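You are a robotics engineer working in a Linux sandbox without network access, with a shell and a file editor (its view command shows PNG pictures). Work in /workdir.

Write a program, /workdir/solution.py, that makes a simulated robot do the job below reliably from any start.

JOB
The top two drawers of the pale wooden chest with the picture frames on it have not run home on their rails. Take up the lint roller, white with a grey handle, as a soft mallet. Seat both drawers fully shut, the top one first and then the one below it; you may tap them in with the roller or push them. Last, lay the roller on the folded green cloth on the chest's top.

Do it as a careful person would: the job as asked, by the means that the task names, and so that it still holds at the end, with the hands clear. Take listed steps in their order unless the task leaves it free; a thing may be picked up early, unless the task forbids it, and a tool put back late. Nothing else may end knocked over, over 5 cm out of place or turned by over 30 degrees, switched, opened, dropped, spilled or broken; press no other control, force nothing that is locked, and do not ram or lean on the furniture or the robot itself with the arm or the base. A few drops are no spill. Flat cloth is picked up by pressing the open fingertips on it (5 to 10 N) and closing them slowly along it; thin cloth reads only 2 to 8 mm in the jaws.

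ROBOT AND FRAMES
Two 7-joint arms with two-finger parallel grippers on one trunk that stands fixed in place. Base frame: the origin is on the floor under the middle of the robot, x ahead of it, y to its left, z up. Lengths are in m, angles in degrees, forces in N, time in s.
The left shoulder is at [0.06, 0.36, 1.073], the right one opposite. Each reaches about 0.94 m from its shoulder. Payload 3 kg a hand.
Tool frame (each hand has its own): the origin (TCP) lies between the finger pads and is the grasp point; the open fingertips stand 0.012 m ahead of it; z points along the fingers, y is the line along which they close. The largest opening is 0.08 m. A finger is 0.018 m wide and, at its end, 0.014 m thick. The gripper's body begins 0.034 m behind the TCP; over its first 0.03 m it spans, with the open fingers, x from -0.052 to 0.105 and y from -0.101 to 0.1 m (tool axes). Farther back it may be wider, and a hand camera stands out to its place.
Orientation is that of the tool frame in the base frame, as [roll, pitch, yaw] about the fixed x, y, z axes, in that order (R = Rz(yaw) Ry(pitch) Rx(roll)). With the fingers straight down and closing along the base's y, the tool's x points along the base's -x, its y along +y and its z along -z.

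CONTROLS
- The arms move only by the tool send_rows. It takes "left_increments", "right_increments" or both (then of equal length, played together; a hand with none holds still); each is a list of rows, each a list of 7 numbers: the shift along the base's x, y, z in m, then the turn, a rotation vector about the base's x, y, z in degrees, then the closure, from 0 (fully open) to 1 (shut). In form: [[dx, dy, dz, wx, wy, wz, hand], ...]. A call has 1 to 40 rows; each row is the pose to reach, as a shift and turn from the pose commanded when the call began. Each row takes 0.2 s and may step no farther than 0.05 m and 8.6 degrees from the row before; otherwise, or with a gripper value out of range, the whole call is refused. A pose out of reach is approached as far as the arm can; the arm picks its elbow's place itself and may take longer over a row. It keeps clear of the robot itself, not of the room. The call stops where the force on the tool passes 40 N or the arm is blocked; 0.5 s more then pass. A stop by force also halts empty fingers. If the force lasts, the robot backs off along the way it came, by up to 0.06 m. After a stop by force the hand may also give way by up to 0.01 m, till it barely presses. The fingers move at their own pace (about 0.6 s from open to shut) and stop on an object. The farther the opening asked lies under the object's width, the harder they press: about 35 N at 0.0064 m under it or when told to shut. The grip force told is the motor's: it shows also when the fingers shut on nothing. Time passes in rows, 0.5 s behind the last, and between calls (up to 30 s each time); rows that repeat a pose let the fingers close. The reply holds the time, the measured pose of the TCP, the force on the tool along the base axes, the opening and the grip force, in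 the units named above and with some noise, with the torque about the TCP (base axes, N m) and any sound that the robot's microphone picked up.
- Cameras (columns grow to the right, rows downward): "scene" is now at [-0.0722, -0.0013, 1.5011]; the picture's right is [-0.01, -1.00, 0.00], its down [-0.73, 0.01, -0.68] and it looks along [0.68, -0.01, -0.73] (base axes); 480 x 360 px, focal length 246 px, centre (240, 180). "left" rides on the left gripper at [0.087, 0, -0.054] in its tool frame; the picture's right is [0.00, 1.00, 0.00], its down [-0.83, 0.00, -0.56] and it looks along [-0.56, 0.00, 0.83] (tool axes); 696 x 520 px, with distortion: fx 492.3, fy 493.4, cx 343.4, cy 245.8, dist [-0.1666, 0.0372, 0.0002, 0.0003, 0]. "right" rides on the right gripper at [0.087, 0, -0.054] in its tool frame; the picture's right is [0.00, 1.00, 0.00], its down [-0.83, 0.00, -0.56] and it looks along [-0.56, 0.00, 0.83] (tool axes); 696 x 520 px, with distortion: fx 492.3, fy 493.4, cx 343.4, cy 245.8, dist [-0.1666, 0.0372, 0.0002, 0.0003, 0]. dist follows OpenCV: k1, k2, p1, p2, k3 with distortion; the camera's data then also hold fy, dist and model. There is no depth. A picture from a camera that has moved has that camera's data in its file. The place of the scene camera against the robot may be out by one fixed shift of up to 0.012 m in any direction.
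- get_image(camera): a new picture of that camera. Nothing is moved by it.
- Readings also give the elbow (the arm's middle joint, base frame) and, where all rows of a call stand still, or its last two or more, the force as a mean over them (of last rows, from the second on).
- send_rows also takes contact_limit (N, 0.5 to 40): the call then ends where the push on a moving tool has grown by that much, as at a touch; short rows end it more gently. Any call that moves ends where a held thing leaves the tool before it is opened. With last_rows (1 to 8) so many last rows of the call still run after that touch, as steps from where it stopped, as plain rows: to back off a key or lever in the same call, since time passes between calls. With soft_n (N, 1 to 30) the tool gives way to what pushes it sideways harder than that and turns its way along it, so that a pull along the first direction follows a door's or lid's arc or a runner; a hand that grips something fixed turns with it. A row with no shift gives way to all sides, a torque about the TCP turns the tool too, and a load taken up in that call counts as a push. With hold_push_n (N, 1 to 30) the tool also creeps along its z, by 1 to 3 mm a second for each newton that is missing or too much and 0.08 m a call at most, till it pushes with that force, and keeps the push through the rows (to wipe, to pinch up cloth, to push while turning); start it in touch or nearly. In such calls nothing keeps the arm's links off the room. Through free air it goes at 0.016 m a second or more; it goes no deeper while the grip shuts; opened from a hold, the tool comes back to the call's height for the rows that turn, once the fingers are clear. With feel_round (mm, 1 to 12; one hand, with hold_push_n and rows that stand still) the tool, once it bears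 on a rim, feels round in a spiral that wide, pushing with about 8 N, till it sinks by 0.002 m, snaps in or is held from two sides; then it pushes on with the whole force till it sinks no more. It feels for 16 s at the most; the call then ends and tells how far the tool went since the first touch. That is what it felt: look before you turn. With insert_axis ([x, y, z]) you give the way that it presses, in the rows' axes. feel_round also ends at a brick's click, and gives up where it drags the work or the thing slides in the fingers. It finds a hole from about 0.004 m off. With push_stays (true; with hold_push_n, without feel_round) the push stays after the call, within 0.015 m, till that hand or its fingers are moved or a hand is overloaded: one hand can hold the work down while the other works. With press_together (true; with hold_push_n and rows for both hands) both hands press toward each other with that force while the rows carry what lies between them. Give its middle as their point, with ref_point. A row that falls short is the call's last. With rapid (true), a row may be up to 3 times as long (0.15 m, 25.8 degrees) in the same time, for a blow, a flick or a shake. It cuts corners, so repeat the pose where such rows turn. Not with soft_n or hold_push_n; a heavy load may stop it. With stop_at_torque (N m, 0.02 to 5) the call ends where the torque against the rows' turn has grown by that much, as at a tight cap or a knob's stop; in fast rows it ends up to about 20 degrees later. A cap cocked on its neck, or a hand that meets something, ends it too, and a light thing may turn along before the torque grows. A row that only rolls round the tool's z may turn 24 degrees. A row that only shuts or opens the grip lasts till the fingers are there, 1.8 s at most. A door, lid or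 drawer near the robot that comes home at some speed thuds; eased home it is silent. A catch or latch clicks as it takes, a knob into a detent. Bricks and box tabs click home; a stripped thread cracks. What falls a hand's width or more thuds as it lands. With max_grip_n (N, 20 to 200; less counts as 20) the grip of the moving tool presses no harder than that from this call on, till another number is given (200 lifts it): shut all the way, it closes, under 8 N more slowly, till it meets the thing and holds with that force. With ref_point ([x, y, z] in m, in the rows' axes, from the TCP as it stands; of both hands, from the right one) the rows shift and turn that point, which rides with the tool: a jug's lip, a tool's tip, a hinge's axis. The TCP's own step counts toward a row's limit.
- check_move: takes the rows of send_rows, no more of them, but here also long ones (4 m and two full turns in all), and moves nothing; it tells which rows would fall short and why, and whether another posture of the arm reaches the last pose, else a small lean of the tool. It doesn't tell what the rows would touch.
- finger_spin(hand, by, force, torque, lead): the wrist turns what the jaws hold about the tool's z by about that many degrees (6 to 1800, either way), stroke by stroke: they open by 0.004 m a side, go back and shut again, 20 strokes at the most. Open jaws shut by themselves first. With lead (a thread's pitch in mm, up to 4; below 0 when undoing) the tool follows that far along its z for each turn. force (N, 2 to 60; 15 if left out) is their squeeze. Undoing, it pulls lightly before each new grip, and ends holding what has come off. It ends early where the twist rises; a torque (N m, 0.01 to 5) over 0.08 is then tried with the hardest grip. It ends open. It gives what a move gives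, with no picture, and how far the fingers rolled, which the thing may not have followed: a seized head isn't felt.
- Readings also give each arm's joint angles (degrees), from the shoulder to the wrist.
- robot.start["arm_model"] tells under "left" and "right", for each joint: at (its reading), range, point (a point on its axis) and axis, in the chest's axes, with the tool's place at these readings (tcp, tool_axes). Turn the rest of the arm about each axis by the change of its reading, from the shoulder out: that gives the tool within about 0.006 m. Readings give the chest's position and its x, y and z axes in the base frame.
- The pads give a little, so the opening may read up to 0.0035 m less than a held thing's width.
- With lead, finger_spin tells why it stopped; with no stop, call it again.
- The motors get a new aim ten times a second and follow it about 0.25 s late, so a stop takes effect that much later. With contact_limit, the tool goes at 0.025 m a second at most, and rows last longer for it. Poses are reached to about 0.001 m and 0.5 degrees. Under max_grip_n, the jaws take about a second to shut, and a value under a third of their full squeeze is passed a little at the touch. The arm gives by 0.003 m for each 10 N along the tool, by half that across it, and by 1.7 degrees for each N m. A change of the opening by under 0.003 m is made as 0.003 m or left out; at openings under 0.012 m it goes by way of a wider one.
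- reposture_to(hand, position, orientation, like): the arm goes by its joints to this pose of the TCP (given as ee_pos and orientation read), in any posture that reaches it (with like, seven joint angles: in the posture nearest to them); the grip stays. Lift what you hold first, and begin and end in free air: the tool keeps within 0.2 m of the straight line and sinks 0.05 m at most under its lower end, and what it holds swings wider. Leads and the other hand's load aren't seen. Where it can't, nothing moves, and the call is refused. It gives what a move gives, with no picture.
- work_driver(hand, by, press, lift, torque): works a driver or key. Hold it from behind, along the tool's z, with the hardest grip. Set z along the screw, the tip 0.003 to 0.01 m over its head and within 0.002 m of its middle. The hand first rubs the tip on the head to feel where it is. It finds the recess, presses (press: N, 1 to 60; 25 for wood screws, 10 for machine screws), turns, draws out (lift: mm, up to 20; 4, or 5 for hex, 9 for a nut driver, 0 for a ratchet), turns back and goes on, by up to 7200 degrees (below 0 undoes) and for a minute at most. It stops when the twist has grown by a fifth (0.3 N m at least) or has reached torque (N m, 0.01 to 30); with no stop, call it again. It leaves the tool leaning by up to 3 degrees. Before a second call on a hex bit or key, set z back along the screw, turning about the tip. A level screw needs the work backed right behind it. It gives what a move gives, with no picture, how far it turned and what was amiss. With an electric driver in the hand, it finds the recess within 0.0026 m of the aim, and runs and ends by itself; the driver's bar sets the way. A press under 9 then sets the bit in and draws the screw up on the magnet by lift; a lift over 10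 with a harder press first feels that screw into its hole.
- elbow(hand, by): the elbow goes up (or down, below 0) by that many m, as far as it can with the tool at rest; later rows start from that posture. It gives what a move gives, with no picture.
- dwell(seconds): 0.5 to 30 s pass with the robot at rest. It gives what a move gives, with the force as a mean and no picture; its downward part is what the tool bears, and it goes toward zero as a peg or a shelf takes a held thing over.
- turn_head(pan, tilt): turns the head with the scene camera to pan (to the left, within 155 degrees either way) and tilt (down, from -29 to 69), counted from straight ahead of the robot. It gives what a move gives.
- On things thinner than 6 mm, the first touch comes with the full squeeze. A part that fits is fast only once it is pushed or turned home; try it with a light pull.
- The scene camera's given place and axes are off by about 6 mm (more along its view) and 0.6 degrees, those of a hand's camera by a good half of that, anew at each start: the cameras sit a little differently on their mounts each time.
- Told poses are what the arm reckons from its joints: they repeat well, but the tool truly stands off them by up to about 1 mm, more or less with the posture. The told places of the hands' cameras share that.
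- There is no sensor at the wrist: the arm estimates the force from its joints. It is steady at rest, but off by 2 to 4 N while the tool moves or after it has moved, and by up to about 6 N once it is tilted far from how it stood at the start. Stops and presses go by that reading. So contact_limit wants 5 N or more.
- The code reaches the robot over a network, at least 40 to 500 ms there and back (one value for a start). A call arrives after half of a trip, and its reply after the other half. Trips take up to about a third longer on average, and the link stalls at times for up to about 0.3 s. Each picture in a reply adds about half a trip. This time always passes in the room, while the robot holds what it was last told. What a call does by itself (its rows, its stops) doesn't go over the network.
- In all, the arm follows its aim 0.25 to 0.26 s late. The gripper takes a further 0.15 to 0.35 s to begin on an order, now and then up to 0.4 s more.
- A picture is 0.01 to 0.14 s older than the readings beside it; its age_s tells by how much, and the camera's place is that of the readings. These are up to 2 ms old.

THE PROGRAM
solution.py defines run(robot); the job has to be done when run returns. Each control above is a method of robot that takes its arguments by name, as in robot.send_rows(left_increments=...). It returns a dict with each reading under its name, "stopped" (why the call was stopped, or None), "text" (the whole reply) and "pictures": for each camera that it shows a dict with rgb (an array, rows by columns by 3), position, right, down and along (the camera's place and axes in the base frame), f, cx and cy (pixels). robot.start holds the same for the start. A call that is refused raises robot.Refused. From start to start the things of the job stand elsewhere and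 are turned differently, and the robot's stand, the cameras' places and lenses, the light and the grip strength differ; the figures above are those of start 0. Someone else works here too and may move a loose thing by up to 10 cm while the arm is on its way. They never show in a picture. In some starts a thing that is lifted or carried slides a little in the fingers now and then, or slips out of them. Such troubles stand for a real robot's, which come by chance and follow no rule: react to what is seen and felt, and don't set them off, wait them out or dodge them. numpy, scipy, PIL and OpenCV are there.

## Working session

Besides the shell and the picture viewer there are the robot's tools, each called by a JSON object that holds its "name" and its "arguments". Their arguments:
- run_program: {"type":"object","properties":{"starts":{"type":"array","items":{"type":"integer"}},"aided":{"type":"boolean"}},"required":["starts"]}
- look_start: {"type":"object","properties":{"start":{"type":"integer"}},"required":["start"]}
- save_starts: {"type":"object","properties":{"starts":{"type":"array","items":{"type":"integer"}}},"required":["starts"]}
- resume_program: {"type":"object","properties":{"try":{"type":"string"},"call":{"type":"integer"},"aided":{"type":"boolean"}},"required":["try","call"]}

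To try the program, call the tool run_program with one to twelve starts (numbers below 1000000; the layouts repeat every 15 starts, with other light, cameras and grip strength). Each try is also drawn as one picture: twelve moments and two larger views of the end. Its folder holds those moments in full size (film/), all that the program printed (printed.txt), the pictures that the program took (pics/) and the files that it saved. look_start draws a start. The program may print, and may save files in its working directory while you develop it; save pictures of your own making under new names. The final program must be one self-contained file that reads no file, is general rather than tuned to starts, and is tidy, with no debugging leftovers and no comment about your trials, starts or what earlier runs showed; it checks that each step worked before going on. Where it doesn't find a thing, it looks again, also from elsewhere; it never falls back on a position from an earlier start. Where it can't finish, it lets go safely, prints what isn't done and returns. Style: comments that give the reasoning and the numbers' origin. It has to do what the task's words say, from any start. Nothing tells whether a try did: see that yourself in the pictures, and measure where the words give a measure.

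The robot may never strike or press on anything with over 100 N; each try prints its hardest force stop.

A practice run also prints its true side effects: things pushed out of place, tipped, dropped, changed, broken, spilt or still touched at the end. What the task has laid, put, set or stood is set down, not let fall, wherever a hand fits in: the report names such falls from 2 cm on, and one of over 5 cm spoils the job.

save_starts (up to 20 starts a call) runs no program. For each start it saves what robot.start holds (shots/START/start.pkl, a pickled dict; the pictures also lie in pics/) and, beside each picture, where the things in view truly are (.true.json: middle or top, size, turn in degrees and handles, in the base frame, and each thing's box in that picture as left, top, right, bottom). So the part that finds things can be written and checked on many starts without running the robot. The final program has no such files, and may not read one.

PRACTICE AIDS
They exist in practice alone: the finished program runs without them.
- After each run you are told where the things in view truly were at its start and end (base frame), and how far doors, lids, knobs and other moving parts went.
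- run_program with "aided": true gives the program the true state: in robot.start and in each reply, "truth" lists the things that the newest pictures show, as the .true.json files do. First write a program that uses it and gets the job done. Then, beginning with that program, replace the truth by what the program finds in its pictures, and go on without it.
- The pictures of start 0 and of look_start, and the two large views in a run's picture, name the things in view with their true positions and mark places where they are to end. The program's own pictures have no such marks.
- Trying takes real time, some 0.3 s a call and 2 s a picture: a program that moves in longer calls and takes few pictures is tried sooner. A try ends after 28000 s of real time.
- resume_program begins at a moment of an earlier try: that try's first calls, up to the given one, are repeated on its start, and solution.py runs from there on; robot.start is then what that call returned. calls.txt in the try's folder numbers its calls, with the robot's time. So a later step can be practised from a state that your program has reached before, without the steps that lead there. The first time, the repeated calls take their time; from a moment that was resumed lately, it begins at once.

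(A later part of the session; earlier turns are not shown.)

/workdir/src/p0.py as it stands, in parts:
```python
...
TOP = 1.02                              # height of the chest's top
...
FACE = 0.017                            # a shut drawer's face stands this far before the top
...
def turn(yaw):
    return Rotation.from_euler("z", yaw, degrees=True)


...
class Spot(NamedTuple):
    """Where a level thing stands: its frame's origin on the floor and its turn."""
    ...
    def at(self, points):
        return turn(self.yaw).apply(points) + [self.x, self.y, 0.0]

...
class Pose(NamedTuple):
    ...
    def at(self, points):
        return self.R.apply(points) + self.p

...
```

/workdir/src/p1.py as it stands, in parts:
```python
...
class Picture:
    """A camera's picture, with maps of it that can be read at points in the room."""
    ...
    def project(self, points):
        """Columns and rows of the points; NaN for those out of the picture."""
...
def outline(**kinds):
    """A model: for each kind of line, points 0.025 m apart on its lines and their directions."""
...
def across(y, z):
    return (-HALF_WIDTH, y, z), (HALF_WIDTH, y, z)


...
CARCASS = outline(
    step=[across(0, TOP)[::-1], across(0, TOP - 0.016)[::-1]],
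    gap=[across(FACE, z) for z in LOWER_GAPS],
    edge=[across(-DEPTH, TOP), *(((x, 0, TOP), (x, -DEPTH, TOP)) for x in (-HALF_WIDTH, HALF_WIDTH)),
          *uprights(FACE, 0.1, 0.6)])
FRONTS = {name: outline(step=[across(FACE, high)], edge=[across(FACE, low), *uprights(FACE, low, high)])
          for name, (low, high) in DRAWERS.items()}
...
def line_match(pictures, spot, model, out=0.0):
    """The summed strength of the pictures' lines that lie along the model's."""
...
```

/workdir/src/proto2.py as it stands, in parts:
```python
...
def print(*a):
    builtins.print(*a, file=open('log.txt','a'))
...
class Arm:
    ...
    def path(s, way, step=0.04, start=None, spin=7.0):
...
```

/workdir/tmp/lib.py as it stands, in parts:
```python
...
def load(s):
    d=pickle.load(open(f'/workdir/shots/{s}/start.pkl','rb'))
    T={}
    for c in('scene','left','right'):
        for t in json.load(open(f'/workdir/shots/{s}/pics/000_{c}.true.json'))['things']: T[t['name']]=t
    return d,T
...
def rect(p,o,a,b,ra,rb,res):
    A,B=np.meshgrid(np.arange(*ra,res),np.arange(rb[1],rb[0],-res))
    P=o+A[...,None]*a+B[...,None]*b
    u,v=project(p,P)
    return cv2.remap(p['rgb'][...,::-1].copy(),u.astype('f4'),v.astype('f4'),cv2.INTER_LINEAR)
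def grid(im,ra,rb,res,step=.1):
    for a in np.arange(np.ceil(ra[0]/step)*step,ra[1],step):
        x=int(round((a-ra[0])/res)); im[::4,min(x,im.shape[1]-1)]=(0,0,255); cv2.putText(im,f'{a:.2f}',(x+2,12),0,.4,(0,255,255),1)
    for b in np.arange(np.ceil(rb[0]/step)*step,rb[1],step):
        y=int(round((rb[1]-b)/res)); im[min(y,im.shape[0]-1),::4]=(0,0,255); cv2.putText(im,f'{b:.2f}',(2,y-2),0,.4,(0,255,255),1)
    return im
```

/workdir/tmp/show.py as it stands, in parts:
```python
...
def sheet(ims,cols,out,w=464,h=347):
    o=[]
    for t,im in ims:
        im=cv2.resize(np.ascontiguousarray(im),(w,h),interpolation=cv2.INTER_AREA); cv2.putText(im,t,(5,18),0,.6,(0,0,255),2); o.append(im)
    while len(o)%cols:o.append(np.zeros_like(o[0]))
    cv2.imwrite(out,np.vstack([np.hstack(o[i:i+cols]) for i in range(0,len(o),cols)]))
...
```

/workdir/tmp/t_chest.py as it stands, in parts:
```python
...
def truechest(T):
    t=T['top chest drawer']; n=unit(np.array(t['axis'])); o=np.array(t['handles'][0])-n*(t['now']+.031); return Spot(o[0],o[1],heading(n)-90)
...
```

```bash
cd /workdir && cat src/proto2.py && cat tmp/lib.py tmp/t_chest.py tmp/show.py tmp/showp.py
```

```text
import pickle, builtins
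def print(*a):
    builtins.print(*a, file=open('log.txt','a'))
class Pose(NamedTuple):
    p: np.ndarray
    R: Rotation
    def moved(self, shift):
        return Pose(self.p + shift, self.R)
FINGERS_DOWN = Rotation.from_euler("y", 180, degrees=True)
CAMERA_AT = np.array([0.087, 0.0, -0.054])
def box_points(x, y, z, step=0.015):
    axes = [np.linspace(a, b, int(np.ceil((b - a) / step)) + 1) for a, b in (x, y, z)]
    return np.array(list(itertools.product(*axes)))
HAND = np.vstack([box_points((-.03,.03),(-.102,.102),(-.125,-.034),.03),box_points((-.052,.112),(-.018,.018),(-.08,-.045),.03),
    box_points((-.045,.045),(-.045,.045),(-.29,-.125),.045),box_points((-.009,.009),(-.055,.055),(-.034,.012),.03)])
ROLLER = box_points((-HALF_LENGTH,HALF_LENGTH),(-.025,.025),(-.025,.025),.05)
class Arm:
    def __init__(s, robot, side, state):
        s.robot, s.side, s.state, s.closure = robot, side, state, 0.0
        m = robot.start["arm_model"][side]
        s.shoulder = np.array(m["point"][0]) + robot.start["chest position"]
        s.mid_yaw = np.mean(m["range"][6]) * (1 if side == "left" else -1)
    def read(s, k): return s.state[f"{s.side}_{k}"]
    @property
    def pose(s): return Pose(np.array(s.read("ee_pos")), Rotation.from_euler("xyz", s.read("orientation"), degrees=True))
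    def split(s, pose):
        q = pose.R * FINGERS_DOWN.inv(); _, _, z, w = q.as_quat()
        yaw = np.degrees(2 * np.arctan2(z, w)); mid = heading(pose.p - s.shoulder) + s.mid_yaw
        return mid + wrap(yaw - mid), (turn(-yaw) * q).as_rotvec(degrees=True), wrap(yaw - mid)
    def path(s, way, step=0.04, start=None, spin=7.0):
        out, a = [], start or s.pose
        for b in way:
            (ya, la, _), (yb, lb, _) = s.split(a), s.split(b)
            n = int(max(1, np.ceil(np.linalg.norm(b.p - a.p) / step), np.ceil(np.hypot(yb - ya, np.linalg.norm(lb - la)) / spin)))
            for t in np.arange(1, n + 1) / n:
                out.append(Pose(a.p + t * (b.p - a.p), turn(ya + t * (yb - ya)) * Rotation.from_rotvec(la + t * (lb - la), degrees=True) * FINGERS_DOWN))
            a = b
        return out
    def rows(s, poses):
        now = s.pose
        return {f"{s.side}_increments": [[*map(float, q.p - now.p), *map(float, (q.R * now.R.inv()).as_rotvec(degrees=True)), s.closure] for q in poses]}
    def stretch(s, pose):
        z = pose.R.apply(UP); v = pose.p - 0.207 * z - s.shoulder
        return np.hypot(np.linalg.norm(v - (v @ z) * z) - 0.088, v @ z)
    def reaches(s, way):
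        if any(s.stretch(q) > .705 or abs(s.split(q)[2]) > 160 for q in way): return False
        r = s.robot.check_move(**s.rows(s.path(way, .4, spin=60)))
        if "short" in r["text"]: print('   check:', r['text'][:200])
        return "would fall short" not in r["text"]
    def play(s, poses, tag='', **o):
        for i in range(0, len(poses), 40):
            r = s.robot.send_rows(**s.rows(poses[i:i + 40]), **o); s.state.update(r)
            if r["stopped"]: break
        print(f"{tag:8s} t {r['time']} err {np.round(s.pose.p-poses[-1].p,3)} F {s.read('force')} gap {s.read('finger_gap')} {s.read('gripper_force')} q {np.round(s.read('joint angles')).astype(int)}", (r['stopped'] or '')[:90], {k:v for k,v in r.items() if 'sound' in k or 'hear' in k})
        return r["stopped"]
    def go(s, way, step=.04, **o): return s.play(s.path(way, step), **o)
    def grip(s, c):
        s.closure = c; return s.play([s.pose] * 5, tag='grip')
def view(eye, target):
    d = np.asarray(target) - eye
    lean = np.degrees(np.arctan2(np.hypot(d[0], d[1]), -d[2])) - 34.3
    R = turn(heading(d)) * Rotation.from_euler("y", -lean, degrees=True) * FINGERS_DOWN
    return Pose(eye - R.apply(CAMERA_AT), R)
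def clearance(points, frames):
    best = 1.
    for spot, (w, d, h) in frames:
        q = spot.local(points); e = np.maximum(np.abs(q - [0, 0, TOP + h / 2]) - [w / 2, d / 2, h / 2], 0)
        best = min(best, np.linalg.norm(e, axis=1).min())
    return best
def swept(poses, pts): return np.vstack([q.R.apply(pts) + q.p for q in poses])
def tilt(roll, pitch): return Rotation.from_euler("yx", [-pitch, roll], degrees=True)

def run(robot):
    state = dict(robot.start); pics = []; T = {}
    def upd(r):
        for t in r.get('truth', []):
            k = t['name']
            if k == 'photo frame': k += 'B' if t['size'][0] > .15 else ('P' if abs(wrap(t['yaw'] - cy + 128)) < 4 else 'b')
            T[k] = t
    t = [t for t in robot.start['truth'] if t['name'] == 'top chest drawer'][0]
    n = unit(np.array(t['axis'])); cy = heading(n) - 90; o = np.array(t['handles'][0]) - n * (t['now'] + .031)
    chest = Spot(o[0], o[1], cy); C = chest.at; upd(robot.start)
    L, A = Arm(robot, 'left', state), Arm(robot, 'right', state)
    def look(c, tag):
        r = robot.get_image(camera=c); state.update(r); upd(r)
        pics.append((tag, c, r['pictures'][c], dict(T), {k: v for k, v in state.items() if k not in ('pictures', 'truth', 'arm_model')}))
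        t = T['lint roller']; P = A.pose
        if c == 'right': print('      ', tag, 'roller', t['centre'], t['yaw'], t['tilt'], 'in hand', np.round(P.R.inv().apply(np.array(t['centre']) - P.p), 3), 'drawers', T['top chest drawer']['now'], T['fourth chest drawer']['now'], 'cloth', T['folded cleaning cloth']['centre'])
    def survey():
        tg = C([-.17, -.2, TOP]); back = unit((A.shoulder - tg) * [1, 1, 0])
        for b in (.28, .34, .40):
            q = view(tg + b * back + .39 * UP, tg)
            if A.reaches([q]): break
        return q
    try:
        eyes = sorted(itertools.product(np.arange(-.6, .3, .05), (.52, .58), (1.38, 1.33)), key=lambda e: abs(e[0] - .05) + e[1] - e[2])
        for e in eyes:
            q = view(C(e), C([.05, 0, .97]))
            if np.linalg.norm((q.p - L.shoulder)[:2]) > .28 and L.reaches([q]): break
        print('eye', e); L.go([q], tag='park'); look('left', 'park')
        for attempt in range(4):
            A.go([survey()], tag='survey'); look('right', 'survey'); look('scene', 'survey')
            frames = [(Spot(*t['centre'][:2], t['yaw']), t['size']) for k, t in T.items() if k.startswith('photo frame')]
            frames.append((Spot(*C([0, -DEPTH - .1, 0])[:2], cy), (3, .2, 1.)))
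            print([(k, np.round(chest.local(t['centre']), 3)) for k, t in T.items() if k.startswith('photo frame')])
            t = T['lint roller']; ro = Spot(*t['centre'][:2], t['yaw']); opts = []
            for flip, roll, pitch in itertools.product((0, 180), (0, -12, 12), (0, -10, 10)):
                grip = tilt(roll, pitch) * turn(flip) * FINGERS_DOWN
                g = Pose(ro.at([WAIST, 0, TOP + HEAD_RADIUS]), turn(ro.yaw) * grip)
                back = unit((A.shoulder - g.p) * [1, 1, 0]); near = g.moved(.09 * UP); over = near.moved(.12 * UP + .1 * back)
                cl = clearance(swept(A.path([over, near, g], spin=20), HAND), frames)
                opts.append((flip / 180 * 1.5 + abs(roll) / 12 + abs(pitch) / 10 + 200 * max(0, .03 - cl), cl, flip, roll, pitch, grip, [over, near, g]))
            for cost, cl, flip, roll, pitch, grip, way in sorted(opts, key=lambda o: o[0]):
                if A.reaches(way): break
            print('grasp', round(cost, 2), round(cl, 3), flip, roll, pitch)
            A.go(way[:2], tag='near'); look('right', 'near')
            if np.linalg.norm(np.array(T['lint roller']['centre'][:2]) - ro[:2]) > .006: print('MOVED'); continue
            A.go(way[2:], .02, tag='down'); look('right', 'down')
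            if np.linalg.norm(np.array(T['lint roller']['centre'][:2]) - ro[:2]) > .006: print('MOVED late'); A.go(way[1:2]); continue
            A.grip(1.); look('right', 'shut')
            A.go([way[2].moved(.08 * UP)], .02, tag='lift'); look('right', 'lift')
            if A.read('finger_gap') < .012: print('LOST'); A.grip(0.); continue
            grip = Rotation.from_euler('x', -roll, degrees=True) * grip
            Rp = turn(cy - 90) * grip; reach = HALF_LENGTH - WAIST
            A.go([Pose(C([-.22, .10, TOP + .106]), A.pose.R)], .03, tag='out'); look('right', 'out')
            if A.read('finger_gap') < .012: print('LOST'); A.grip(0.); continue
            A.go([Pose(C([-.22, .12, TOP + .106]), Rp), Pose(C([-.12, FACE + reach + .08, TOP + .106]), Rp)], .03, tag='turn'); look('right', 'turn')
            if A.read('finger_gap') < .012: print('LOST'); A.grip(0.); continue
            break
        for name, lo, hi in DRAWERS:
            z = hi - .06; at = lambda k: Pose(C([-.12, FACE + reach + k, z]), Rp)
            A.go([at(.08)], .03, tag='pre'); look('right', 'pre')
            for k in (.008,):
                A.play(A.path([at(k)], .004), contact_limit=30, tag=f'p{k}')
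            A.go([at(.015)], tag='ease'); look('left', 'mid')
            A.play(A.path([at(-.018)], .001), contact_limit=28, tag='home'); print('   n', round(chest.local(A.pose.p)[1] - FACE - reach, 4)); look('right', 'home')
            A.go([at(.08)], .03, tag='back'); look('left', 'back')
        up = Pose(C([-.12, FACE + reach + .04, TOP + .11]), Rp)
        A.go([up], .03, tag='up'); look('right', 'up'); look('scene', 'up'); look('left', 'up')
        t = T['folded cleaning cloth']; cloth = Spot(*t['centre'][:2], t['yaw']); opts = []
        held = grip.inv().apply(ROLLER - [WAIST, 0, 0]); body = np.vstack([HAND, held])
        for yaw, roll, pitch in itertools.product(range(0, 360, 15), (0, -10, 10), (0, 7, 14)):
            sp = Spot(cloth.x, cloth.y, yaw); g = Pose(sp.at([WAIST - .02, 0, CLOTH_TOP + HEAD_RADIUS]), turn(yaw) * tilt(roll, pitch) * grip)
            if A.stretch(g.moved(.05 * UP)) > .70: continue
            way = [Pose(C([-.24, .08, TOP + .11]), g.R), g.moved(.05 * UP), g]
            cl = clearance(swept(A.path(way, start=up, spin=20), body), frames)
            opts.append((abs(roll) / 10 + pitch / 7 + 200 * max(0, .04 - cl) + abs(wrap(4 * (yaw - cloth.yaw - 45))) / 360 + 20 * max(0, A.stretch(g) - .64), cl, yaw, roll, pitch, way))
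        for cost, cl, yaw, roll, pitch, way in sorted(opts, key=lambda o: o[0]):
            if A.reaches(way): break
        print('place', round(cost, 2), round(cl, 3), yaw, roll, pitch)
        A.go(way[:1], .03, tag='turn2'); look('right', 'turn2'); A.go(way[1:2], .03, tag='overcl'); look('right', 'overcl'); look('scene', 'overcl')
        A.go([way[2].moved(-.012 * UP)], .002, contact_limit=6, tag='set'); print('   z', A.pose.p[2] - way[2].p[2]); look('right', 'set')
        A.grip(.4); A.go([way[1]], .02, tag='clear'); A.closure = 0.
        A.go([survey()], tag='survey'); look('right', 'end')
    finally:
        pickle.dump(pics, open('pics.pkl', 'wb'))
import pickle,json,numpy as np,cv2
def load(s):
    d=pickle.load(open(f'/workdir/shots/{s}/start.pkl','rb'))
    T={}
    for c in('scene','left','right'):
        for t in json.load(open(f'/workdir/shots/{s}/pics/000_{c}.true.json'))['things']: T[t['name']]=t
    return d,T
def project(p,P):
    P=np.asarray(P,float); d=P-p['position']
    z=d@np.asarray(p['along']); zz=np.maximum(z,1e-3); x=d@np.asarray(p['right'])/zz; y=d@np.asarray(p['down'])/zz
    r2=x*x+y*y
    ok=z>0.02
    if 'dist' in p:
        k1,k2,p1,p2,k3=p['dist']; ok&=r2<1.3
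        k=1+r2*(k1+r2*(k2+r2*k3)); x,y=x*k+2*p1*x*y+p2*(r2+2*x*x),y*k+p1*(r2+2*y*y)+2*p2*x*y
    u=p['f']*x+p['cx']; v=p.get('fy',p['f'])*y+p['cy']
    return np.where(ok,u,-1e4),np.where(ok,v,-1e4)
def chest(T):
    t=T['top chest drawer']; n=np.array(t['axis']); n/=np.linalg.norm(n); u=np.array([n[1],-n[0],0])
    o=np.array(t['handles'][0])-n*t['now']; o[2]=0
    return o,u,n
def rect(p,o,a,b,ra,rb,res):
    A,B=np.meshgrid(np.arange(*ra,res),np.arange(rb[1],rb[0],-res))
    P=o+A[...,None]*a+B[...,None]*b
    u,v=project(p,P)
    return cv2.remap(p['rgb'][...,::-1].copy(),u.astype('f4'),v.astype('f4'),cv2.INTER_LINEAR)
def grid(im,ra,rb,res,step=.1):
    for a in np.arange(np.ceil(ra[0]/step)*step,ra[1],step):
        x=int(round((a-ra[0])/res)); im[::4,min(x,im.shape[1]-1)]=(0,0,255); cv2.putText(im,f'{a:.2f}',(x+2,12),0,.4,(0,255,255),1)
    for b in np.arange(np.ceil(rb[0]/step)*step,rb[1],step):
        y=int(round((rb[1]-b)/res)); im[min(y,im.shape[0]-1),::4]=(0,0,255); cv2.putText(im,f'{b:.2f}',(2,y-2),0,.4,(0,255,255),1)
    return im
import sys,time; sys.path.insert(0,'/workdir/tmp')
from lib import load
exec(open('/workdir/src/p0.py').read()+open('/workdir/src/p1.py').read())
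def truechest(T):
    t=T['top chest drawer']; n=unit(np.array(t['axis'])); o=np.array(t['handles'][0])-n*(t['now']+.031); return Spot(o[0],o[1],heading(n)-90)
def one(s):
    d,T=load(s); tc=truechest(T); P=[Picture(p) for p in d['pictures'].values()]
    t0=time.time(); G=chest_guesses(P); t1=time.time(); F=sorted([fit_chest(P,g) for g in G],key=lambda f:-f[2])
    e=lambda g:(*np.round(tc.local([g.x,g.y,0])[:2]*1000).astype(int).tolist(),round(float(wrap(g.yaw-tc.yaw)),1))
    far=[f for f in F if np.hypot(*e(f[0])[:2])>15]
    return f'{s} {t1-t0:.1f} {time.time()-t1:.1f} g0 {e(G[0])} fit {e(F[0][0])} {np.round(list(F[0][1].values()),4)} {F[0][2]:.0f} | next {(e(far[0][0]),round(far[0][2])) if far else None}'
if __name__=='__main__':
    from multiprocessing import Pool
    for r in Pool(2).imap(one,range(*map(int,sys.argv[1:]))): print(r)
import sys,pickle,numpy as np,cv2
def sheet(ims,cols,out,w=464,h=347):
    o=[]
    for t,im in ims:
        im=cv2.resize(np.ascontiguousarray(im),(w,h),interpolation=cv2.INTER_AREA); cv2.putText(im,t,(5,18),0,.6,(0,0,255),2); o.append(im)
    while len(o)%cols:o.append(np.zeros_like(o[0]))
    cv2.imwrite(out,np.vstack([np.hstack(o[i:i+cols]) for i in range(0,len(o),cols)]))
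if __name__=='__main__':
    import glob,os
    fs=[f for d in sys.argv[1].split(',') for f in sorted(glob.glob(d+'/pics/*.png'))]
    if len(sys.argv)>2: fs=[f for f in fs if any(k in os.path.basename(f) for k in sys.argv[2].split(','))]
    w=int(sys.argv[3]) if len(sys.argv)>3 else 400
    sheet([(os.path.basename(f)[:-4],cv2.imread(f)) for f in fs],max(1,min(len(fs),1600//w)),'/workdir/tmp/a.png',w,w*3//4)
import sys,pickle
sys.path.insert(0,'/workdir/tmp')
from show import sheet
ims=[]
for spec in sys.argv[2:]:
    d,tags=spec.split(':'); P=pickle.load(open(f'/workdir/runs/{d}/pics.pkl','rb'))
    for i,p in enumerate(P):
        if f'{p[0]}.{p[1][0]}' in tags.split(',') or str(i) in tags.split(','): ims.append((f'{d[4:]} {i} {p[0]}',p[2]['rgb'][...,::-1]))
w=int(sys.argv[1]); sheet(ims,min(len(ims),1600//w),'/workdir/tmp/a.png',w,w*3//4)
```

```bash
cd /workdir && python3 - <<'E'
import sys; sys.path.insert(0,'tmp')
from lib import load
from show import sheet
ims=[]
for s in (0,5,7,12,13,8):
    d,T=load(s)
    for c in ('scene','left','right'): ims.append((f'{s} {c}',d['pictures'][c]['rgb'][...,::-1]))
sheet(ims,3,'tmp/a.png',400,300)
E
```

```text
(no output)
```

View /workdir/tmp/a.png

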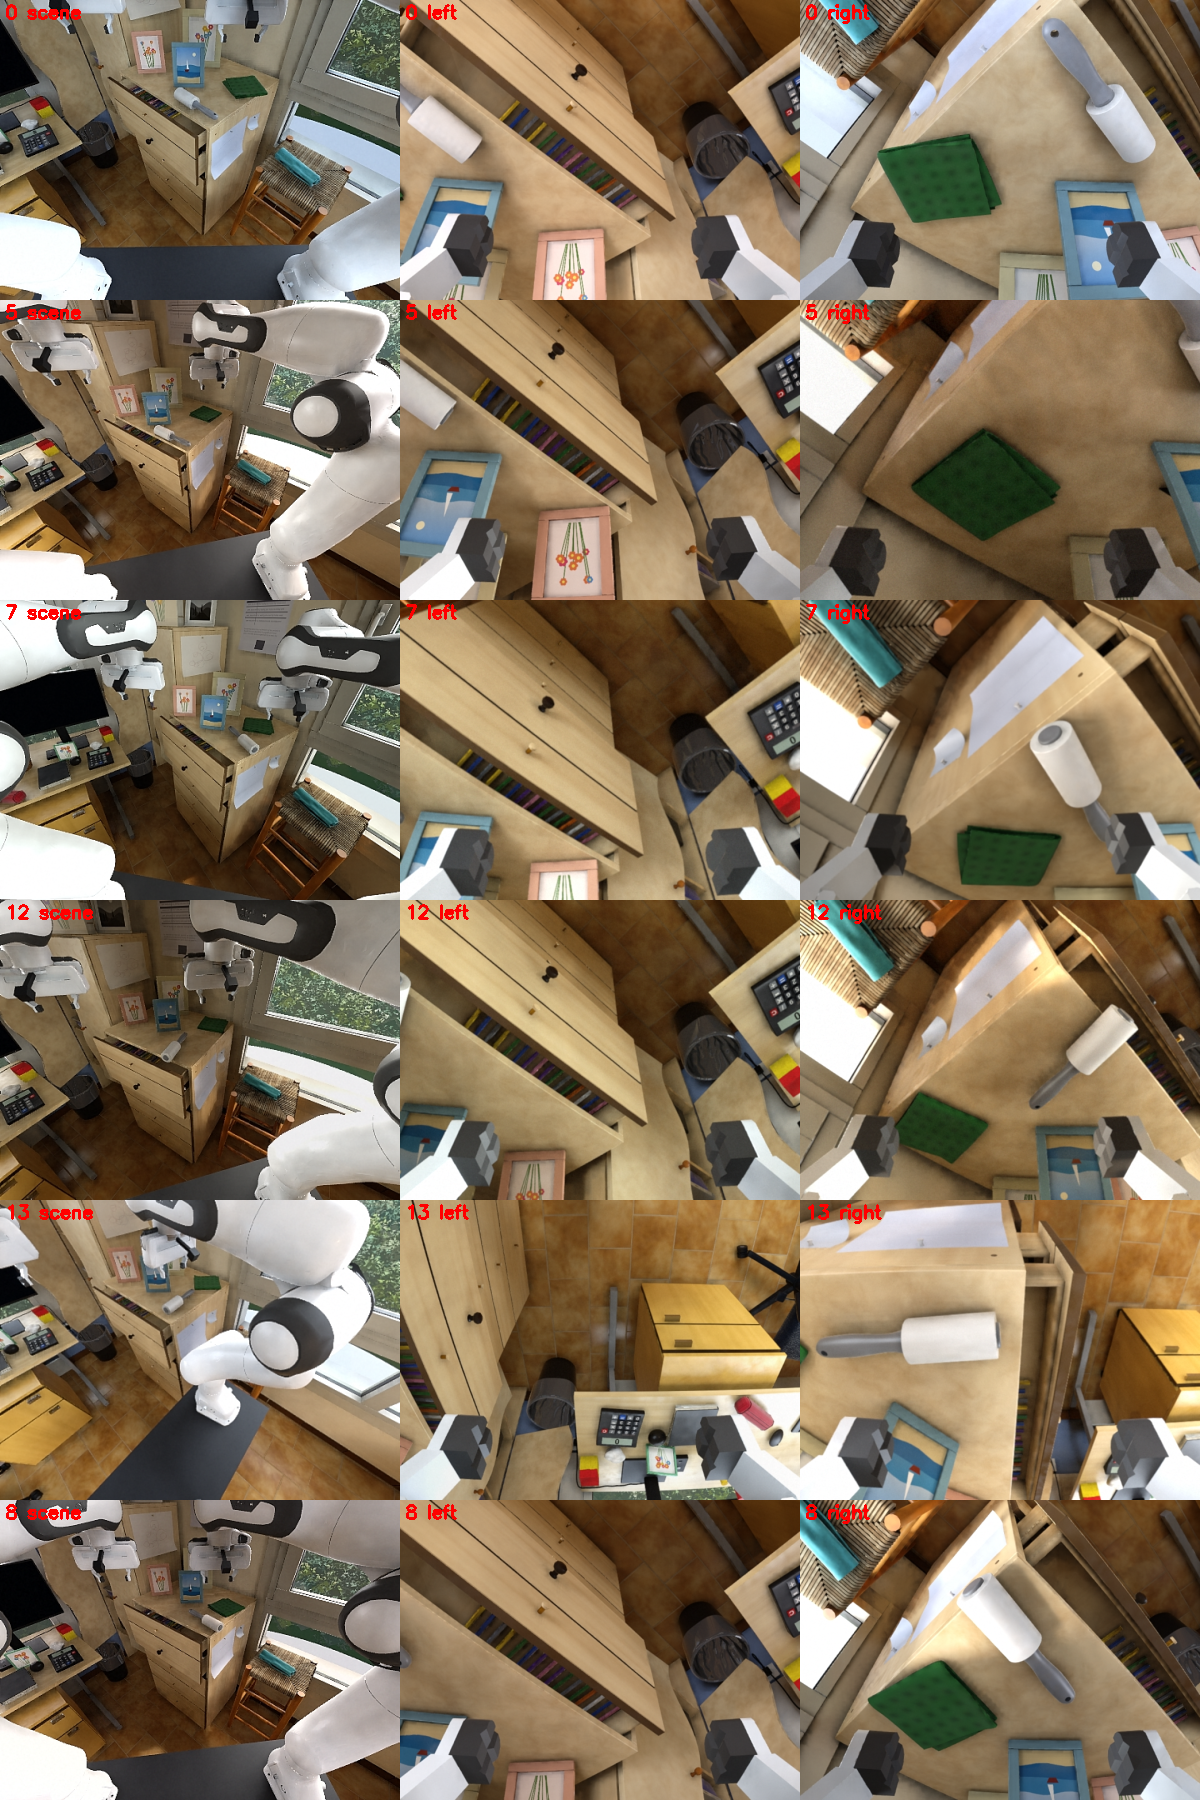

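```bash
cd /workdir && python3 tmp/showp.py 400 005_start24:survey.r,near.r,down.r,shut.r,out.r,pre.r,home.r,up.r,up.l,up.s,overcl.r,overcl.s 005_start21:near.r,shut.r,pre.r,up.l
```

```text
(no output)
```

View /workdir/tmp/a.png

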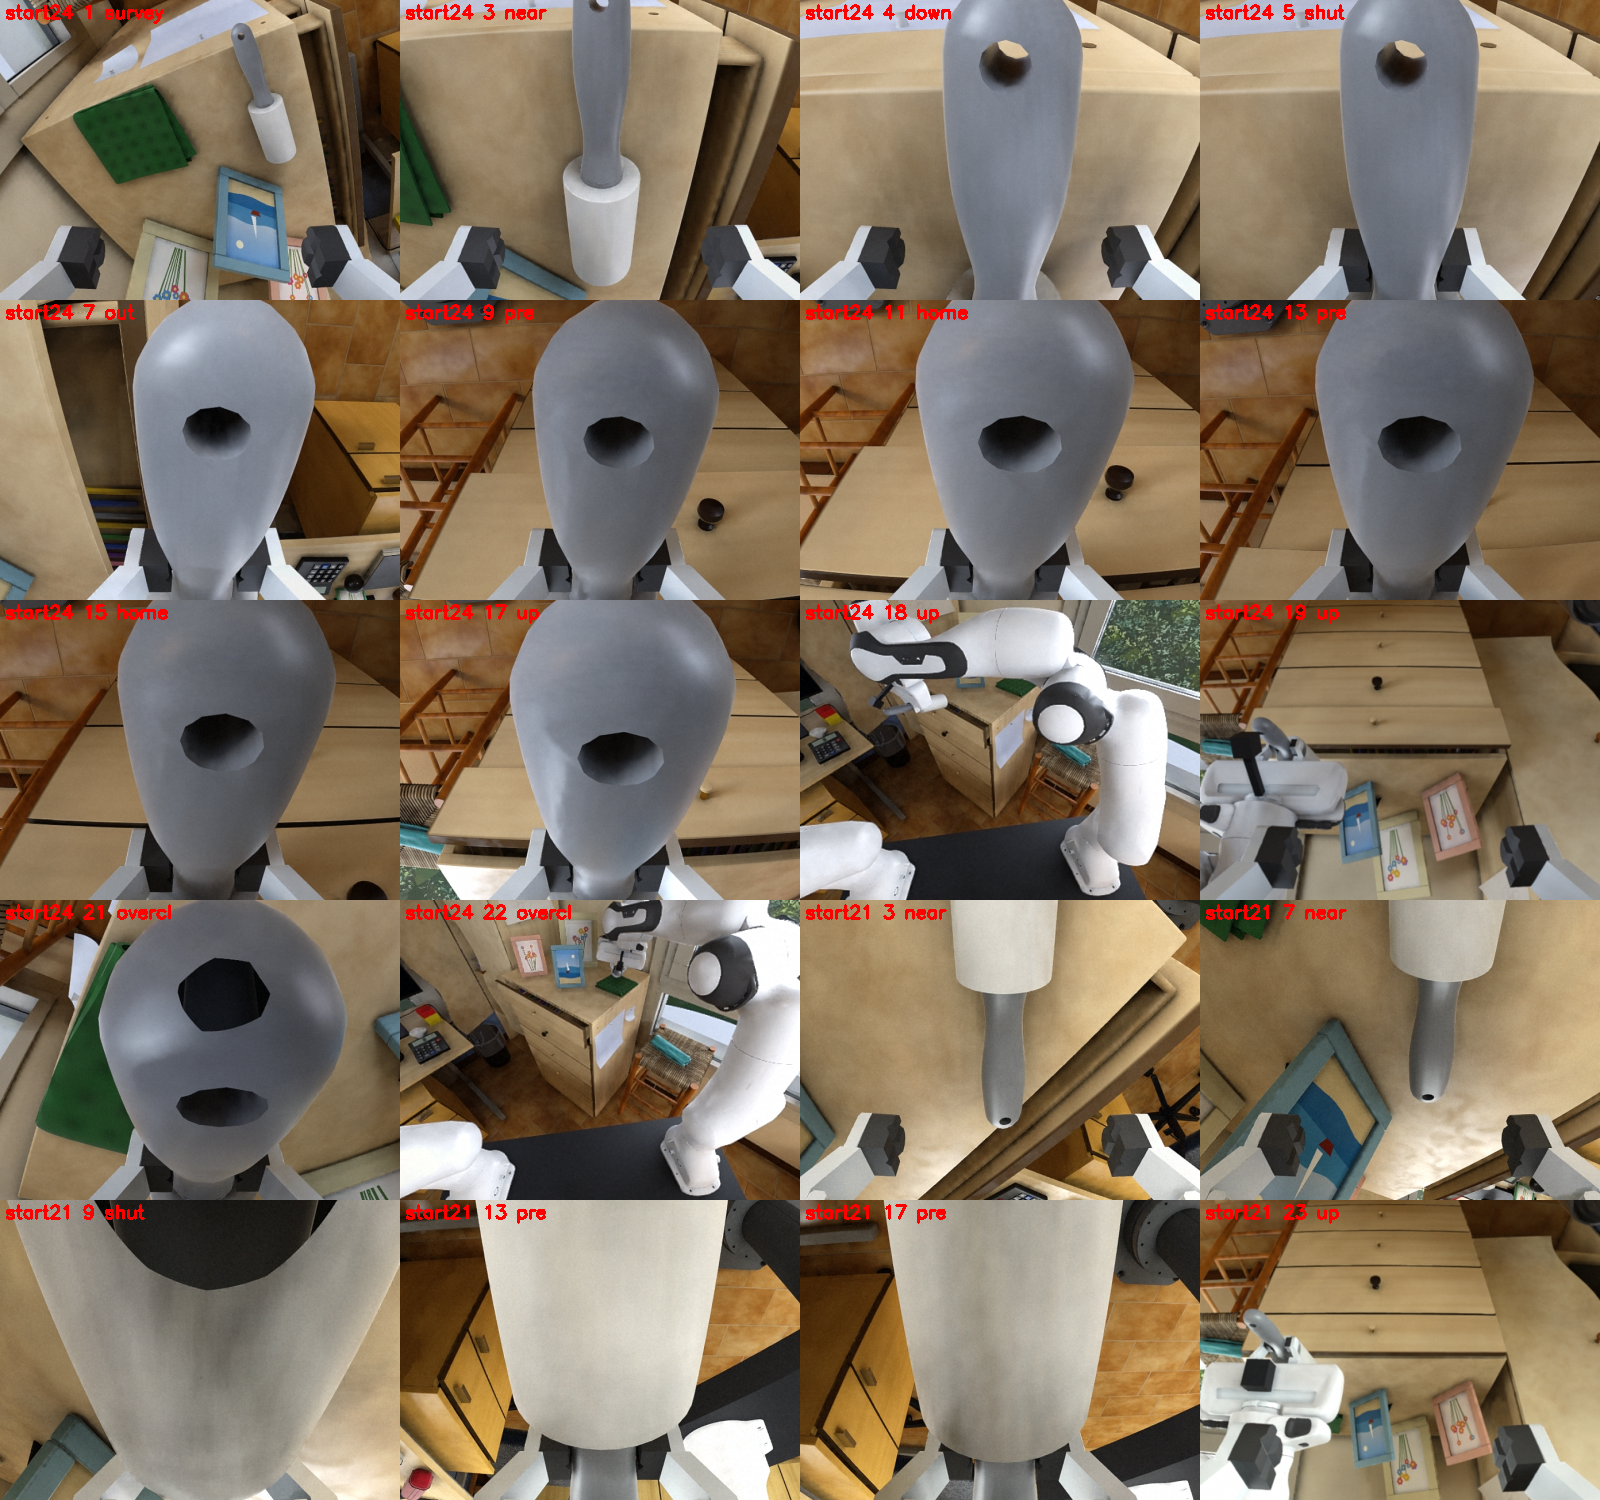

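```bash
cd /workdir && cat > tmp/ov.py <<'E'
import sys,pickle; sys.path.insert(0,'/workdir/tmp')
from t_chest import *
ims=[]
for d,idx in (('005_start16',('park','mid','back')),('004_start13',('park','mid','back'))):
    P=pickle.load(open(f'runs/{d}/pics.pkl','rb'))
    for tag in idx:
        L=[p for p in P if p[0]==tag and p[1]=='left']
        p=L[0] if tag!='back' else L[-1]
        T=p[3]; c=truechest(P[0][3]); pic=Picture(p[2])
        im=cv2.resize(p[2]['rgb'][...,::-1],None,fx=2,fy=2,interpolation=cv2.INTER_CUBIC)
        o=[T['top chest drawer']['now'],T['fourth chest drawer']['now']]
        for m,out,col in ((CARCASS,0,(0,0,255)),(FRONTS['top'],o[0],(0,255,0)),(FRONTS['second'],o[1],(255,0,0))):
            for k,(pts,_) in m.items():
                x,y=pic.project(c.at(pts+[0,out,0]))
                for a,b in list(zip(x,y))[::3]:
                    if a==a: cv2.circle(im,(int(round(2*a+.5)),int(round(2*b+.5))),1,col,-1)
        im=im[150:750,400:1200].copy(); cv2.putText(im,f'{d} {tag} {o}',(5,20),0,.6,(0,0,255),2); ims.append(im)
cv2.imwrite('tmp/a.png',np.hstack([np.vstack(ims[:3]),np.vstack(ims[3:])]))
E
python3 tmp/ov.py
```

```text
(no output)
```

View /workdir/tmp/a.png

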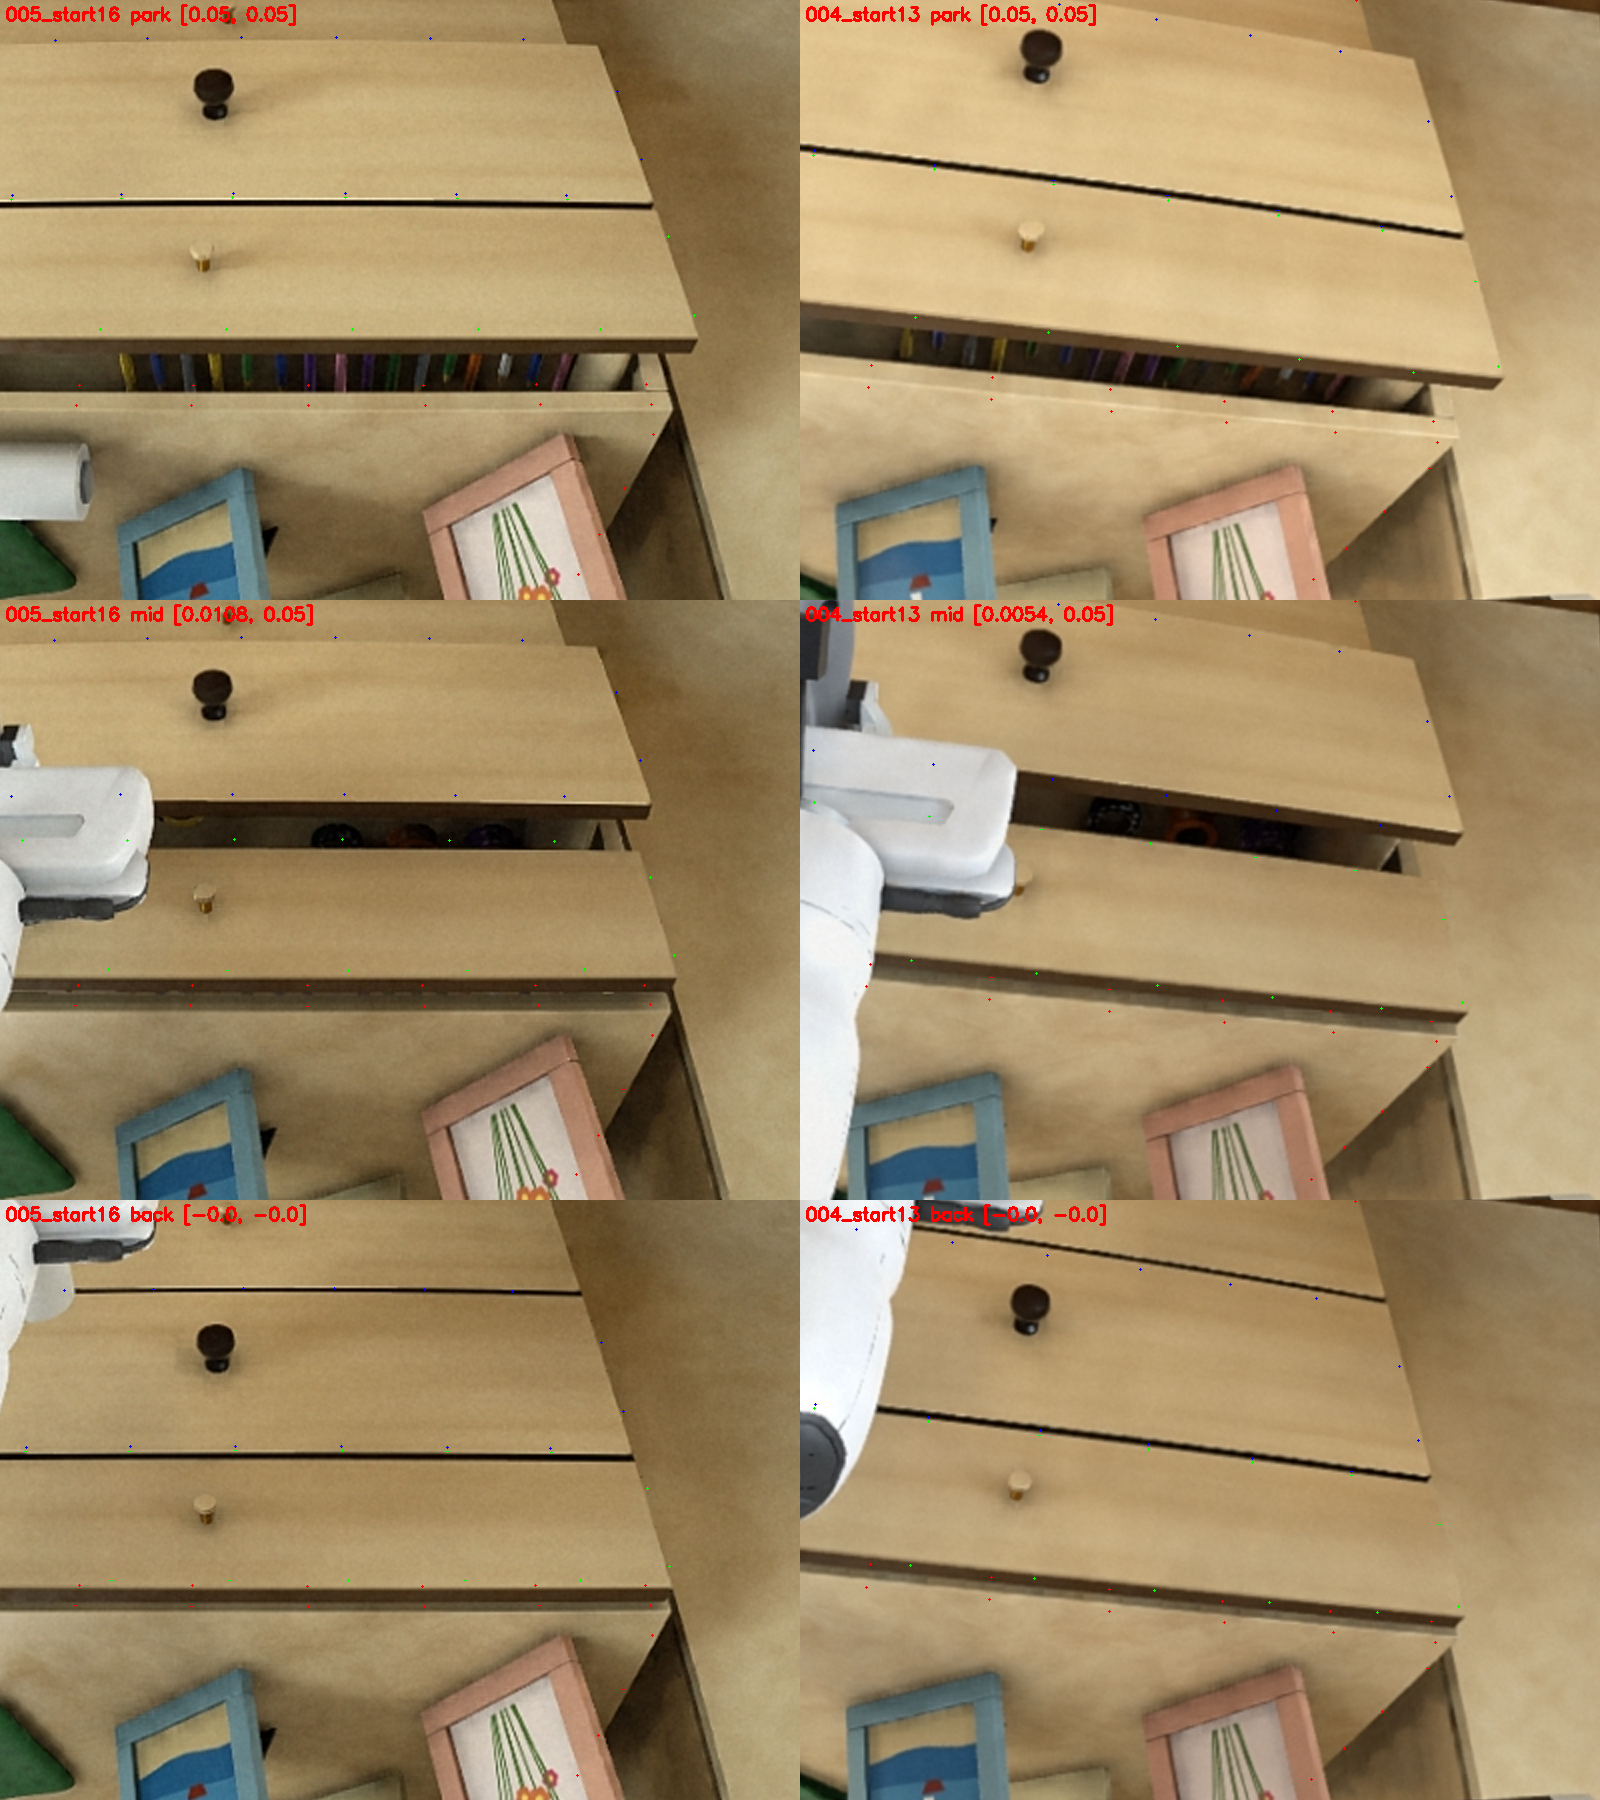

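```bash
cd /workdir && cat > tmp/cal.py <<'E'
import sys,pickle,glob; sys.path.insert(0,'/workdir/tmp')
from t_chest import *
np.set_printoptions(linewidth=200,suppress=True,precision=1)
def best(pic,c,kind,y,z,rev=False,r=.016):
    dz=np.arange(-r,r,.0005)
    s=[line_match([pic],c,outline(**{kind:[across(y,z+d)[::-1 if rev else 1]]})) for d in dz]
    return dz[np.argmax(s)]*1000
rows=[]
for d in sorted(glob.glob('runs/00[45]*')):
    P=pickle.load(open(f'{d}/pics.pkl','rb')); c=truechest(P[0][3])
    a=Picture(P[0][2]); L=[p for p in P if p[0]=='back']; b=Picture(L[-1][2]); m=Picture(L[0][2])
    if abs(L[-1][3]['top chest drawer']['now'])>.001: continue
    r=[best(a,c,'step',0,1.004,True),best(a,c,'step',FACE+.05,1.012),best(a,c,'step',FACE+.05,.895),best(a,c,'gap',FACE+.05,.897),best(a,c,'gap',FACE,.52,r=.03),
       best(m,c,'step',FACE,1.012),best(m,c,'step',FACE+.05,.895),
       best(b,c,'step',0,1.02,True),best(b,c,'step',FACE,1.012),best(b,c,'step',FACE,.895),best(b,c,'gap',FACE,.897),best(b,c,'gap',FACE,.711,r=.03),best(b,c,'gap',FACE,.325,r=.04)]
    rows.append(r); print(d[5:],np.array(r))
R=np.array(rows); print('mean',R.mean(0)); D=R-R[:,1:2]; print('rel mean',np.median(D,0)); print('rel sd',D.std(0))
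E
python3 tmp/cal.py
```

```text
004_start13 [ -3.5  -2.5  -5.   -3.5 -16.   -2.5  -4.5  -6.5  -3.   -5.5  -4.  -10.  -21. ]
004_start7 [ -1.5  -1.   -5.   -2.5 -19.5  -0.5  -2.5  -5.   -0.5  -3.5  -2.5 -10.  -24. ]
005_start16 [ 6.   6.5  5.5  7.  -1.5  6.5  8.   4.   6.5  5.5  7.5  3.5 -1. ]
005_start17 [ -7.5  -7.5 -11.   -9.  -25.   -5.5 -16.   -9.   -6.   -9.   -6.5 -13.5 -25.5]
005_start18 [ -3.   -1.5  -6.   -4.  -20.    0.5  -1.5  -3.5  -0.5  -3.   -1.   -8.  -21. ]
005_start19 [ 8.5  8.5  7.   9.   6.5  8.5  7.   5.5  9.   7.  10.   6.5 10. ]
005_start20 [ -2.   -1.   -5.   -2.5 -18.5  -1.   -2.5  -5.   -1.   -4.5  -3.  -10.5 -24. ]
005_start21 [  1.    1.   -1.5   1.   -9.    2.    9.   -1.    1.    0.    2.   -3.  -10. ]
005_start23 [  0.    0.   -3.   -1.  -15.    1.   -0.5  -8.    1.   -2.5  -1.   -7.  -18.5]
005_start25 [ -3.   -2.5  -5.5  -3.5 -17.   -1.5  -5.   -4.5  -2.   -4.   -2.   -8.5 -20. ]
005_start26 [ -3.   -2.5  -5.   -3.  -16.5  -3.   -9.   -5.5  -4.   -5.   -3.5  -9.5 -22.5]
005_start27 [  0.5   0.5  -3.5  -1.  -15.    2.    1.   -2.    1.   -1.    1.   -7.  -17.5]
005_start29 [-0.5 -0.5 -1.5  0.5 -7.   0.   1.  -3.  -1.  -1.5  1.  -4.5 -6.5]
mean [ -0.6  -0.2  -3.   -1.  -13.3   0.5  -1.2  -3.3   0.   -2.1  -0.2  -6.3 -15.5]
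rel mean [ -0.5   0.   -3.   -1.  -14.5   0.5  -1.5  -2.5   0.5  -1.5   0.5  -6.5 -18. ]
rel sd [0.5 0.  1.1 1.  4.9 0.8 3.8 1.6 0.7 0.8 1.2 2.2 7.1]
```

```bash
cd /workdir && python3 - <<'E'
import sys,pickle,glob; sys.path.insert(0,'/workdir/tmp')
from t_chest import *
from lib import rect,grid
# roller profile from 'near' pictures, and the frames on their leaning planes
ims=[]
for d in ('005_start16','005_start19','005_start23','005_start21'):
    P=pickle.load(open(f'runs/{d}/pics.pkl','rb'))
    p=[q for q in P if q[0]=='survey' and q[1]=='right'][0]; t=p[3]['lint roller']; ro=Spot(*t['centre'][:2],t['yaw'])
    a=turn(ro.yaw).apply([1,0,0]); b=turn(ro.yaw).apply([0,1,0])
    p=[q for q in P if q[0]=='near'][0]
    ims.append(grid(rect(p[2],np.array(t['centre']),a,b,(-.13,.13),(-.04,.04),.0003),(-.13,.13),(-.04,.04),.0003,.01*2))
top=np.vstack(ims)
P=pickle.load(open('runs/005_start16/pics.pkl','rb')); fr=[]
for k,pi in (('photo frameb',1),('photo frameB',1),('photo frameP',0)):
    t=P[1][3][k]; print(k,t['centre'],t['size'],t['yaw'],t['tilt'], P[1][3].keys() if k[-1]=='b' else '')
    sp=Spot(*t['centre'][:2],t['yaw'])
    for sgn in (1,-1):
        o=sp.at([0,sgn*t['size'][1]/2,TOP]); a=turn(sp.yaw).apply([1,0,0]); b=turn(sp.yaw).apply([0,-sgn*np.sin(np.radians(15)),np.cos(np.radians(15))])
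        fr.append(grid(rect(P[pi][2],o,a,b,(-.12,.12),(-.03,.29),.0009),(-.12,.12),(-.03,.29),.0009,.04))
F=np.vstack([np.hstack(fr[0::2]),np.hstack(fr[1::2])])
H=max(len(top),len(F)); pad=lambda i:np.pad(i,((0,H-len(i)),(0,0),(0,0)))
cv2.imwrite('tmp/a.png',np.hstack([pad(top),pad(F)]))
E
```

```text
photo frameb [0.861, 0.061, 1.109] [0.135, 0.089, 0.178] -93.0 0 dict_keys(['lint roller', 'top chest drawer', 'fourth chest drawer', 'folded cleaning cloth', 'photo frameb', 'photo frameP', 'colouring pencil', 'window handle'])Traceback (most recent call last):
  File "<stdin>", line 15, in <module>
KeyError: 'photo frameB'
```

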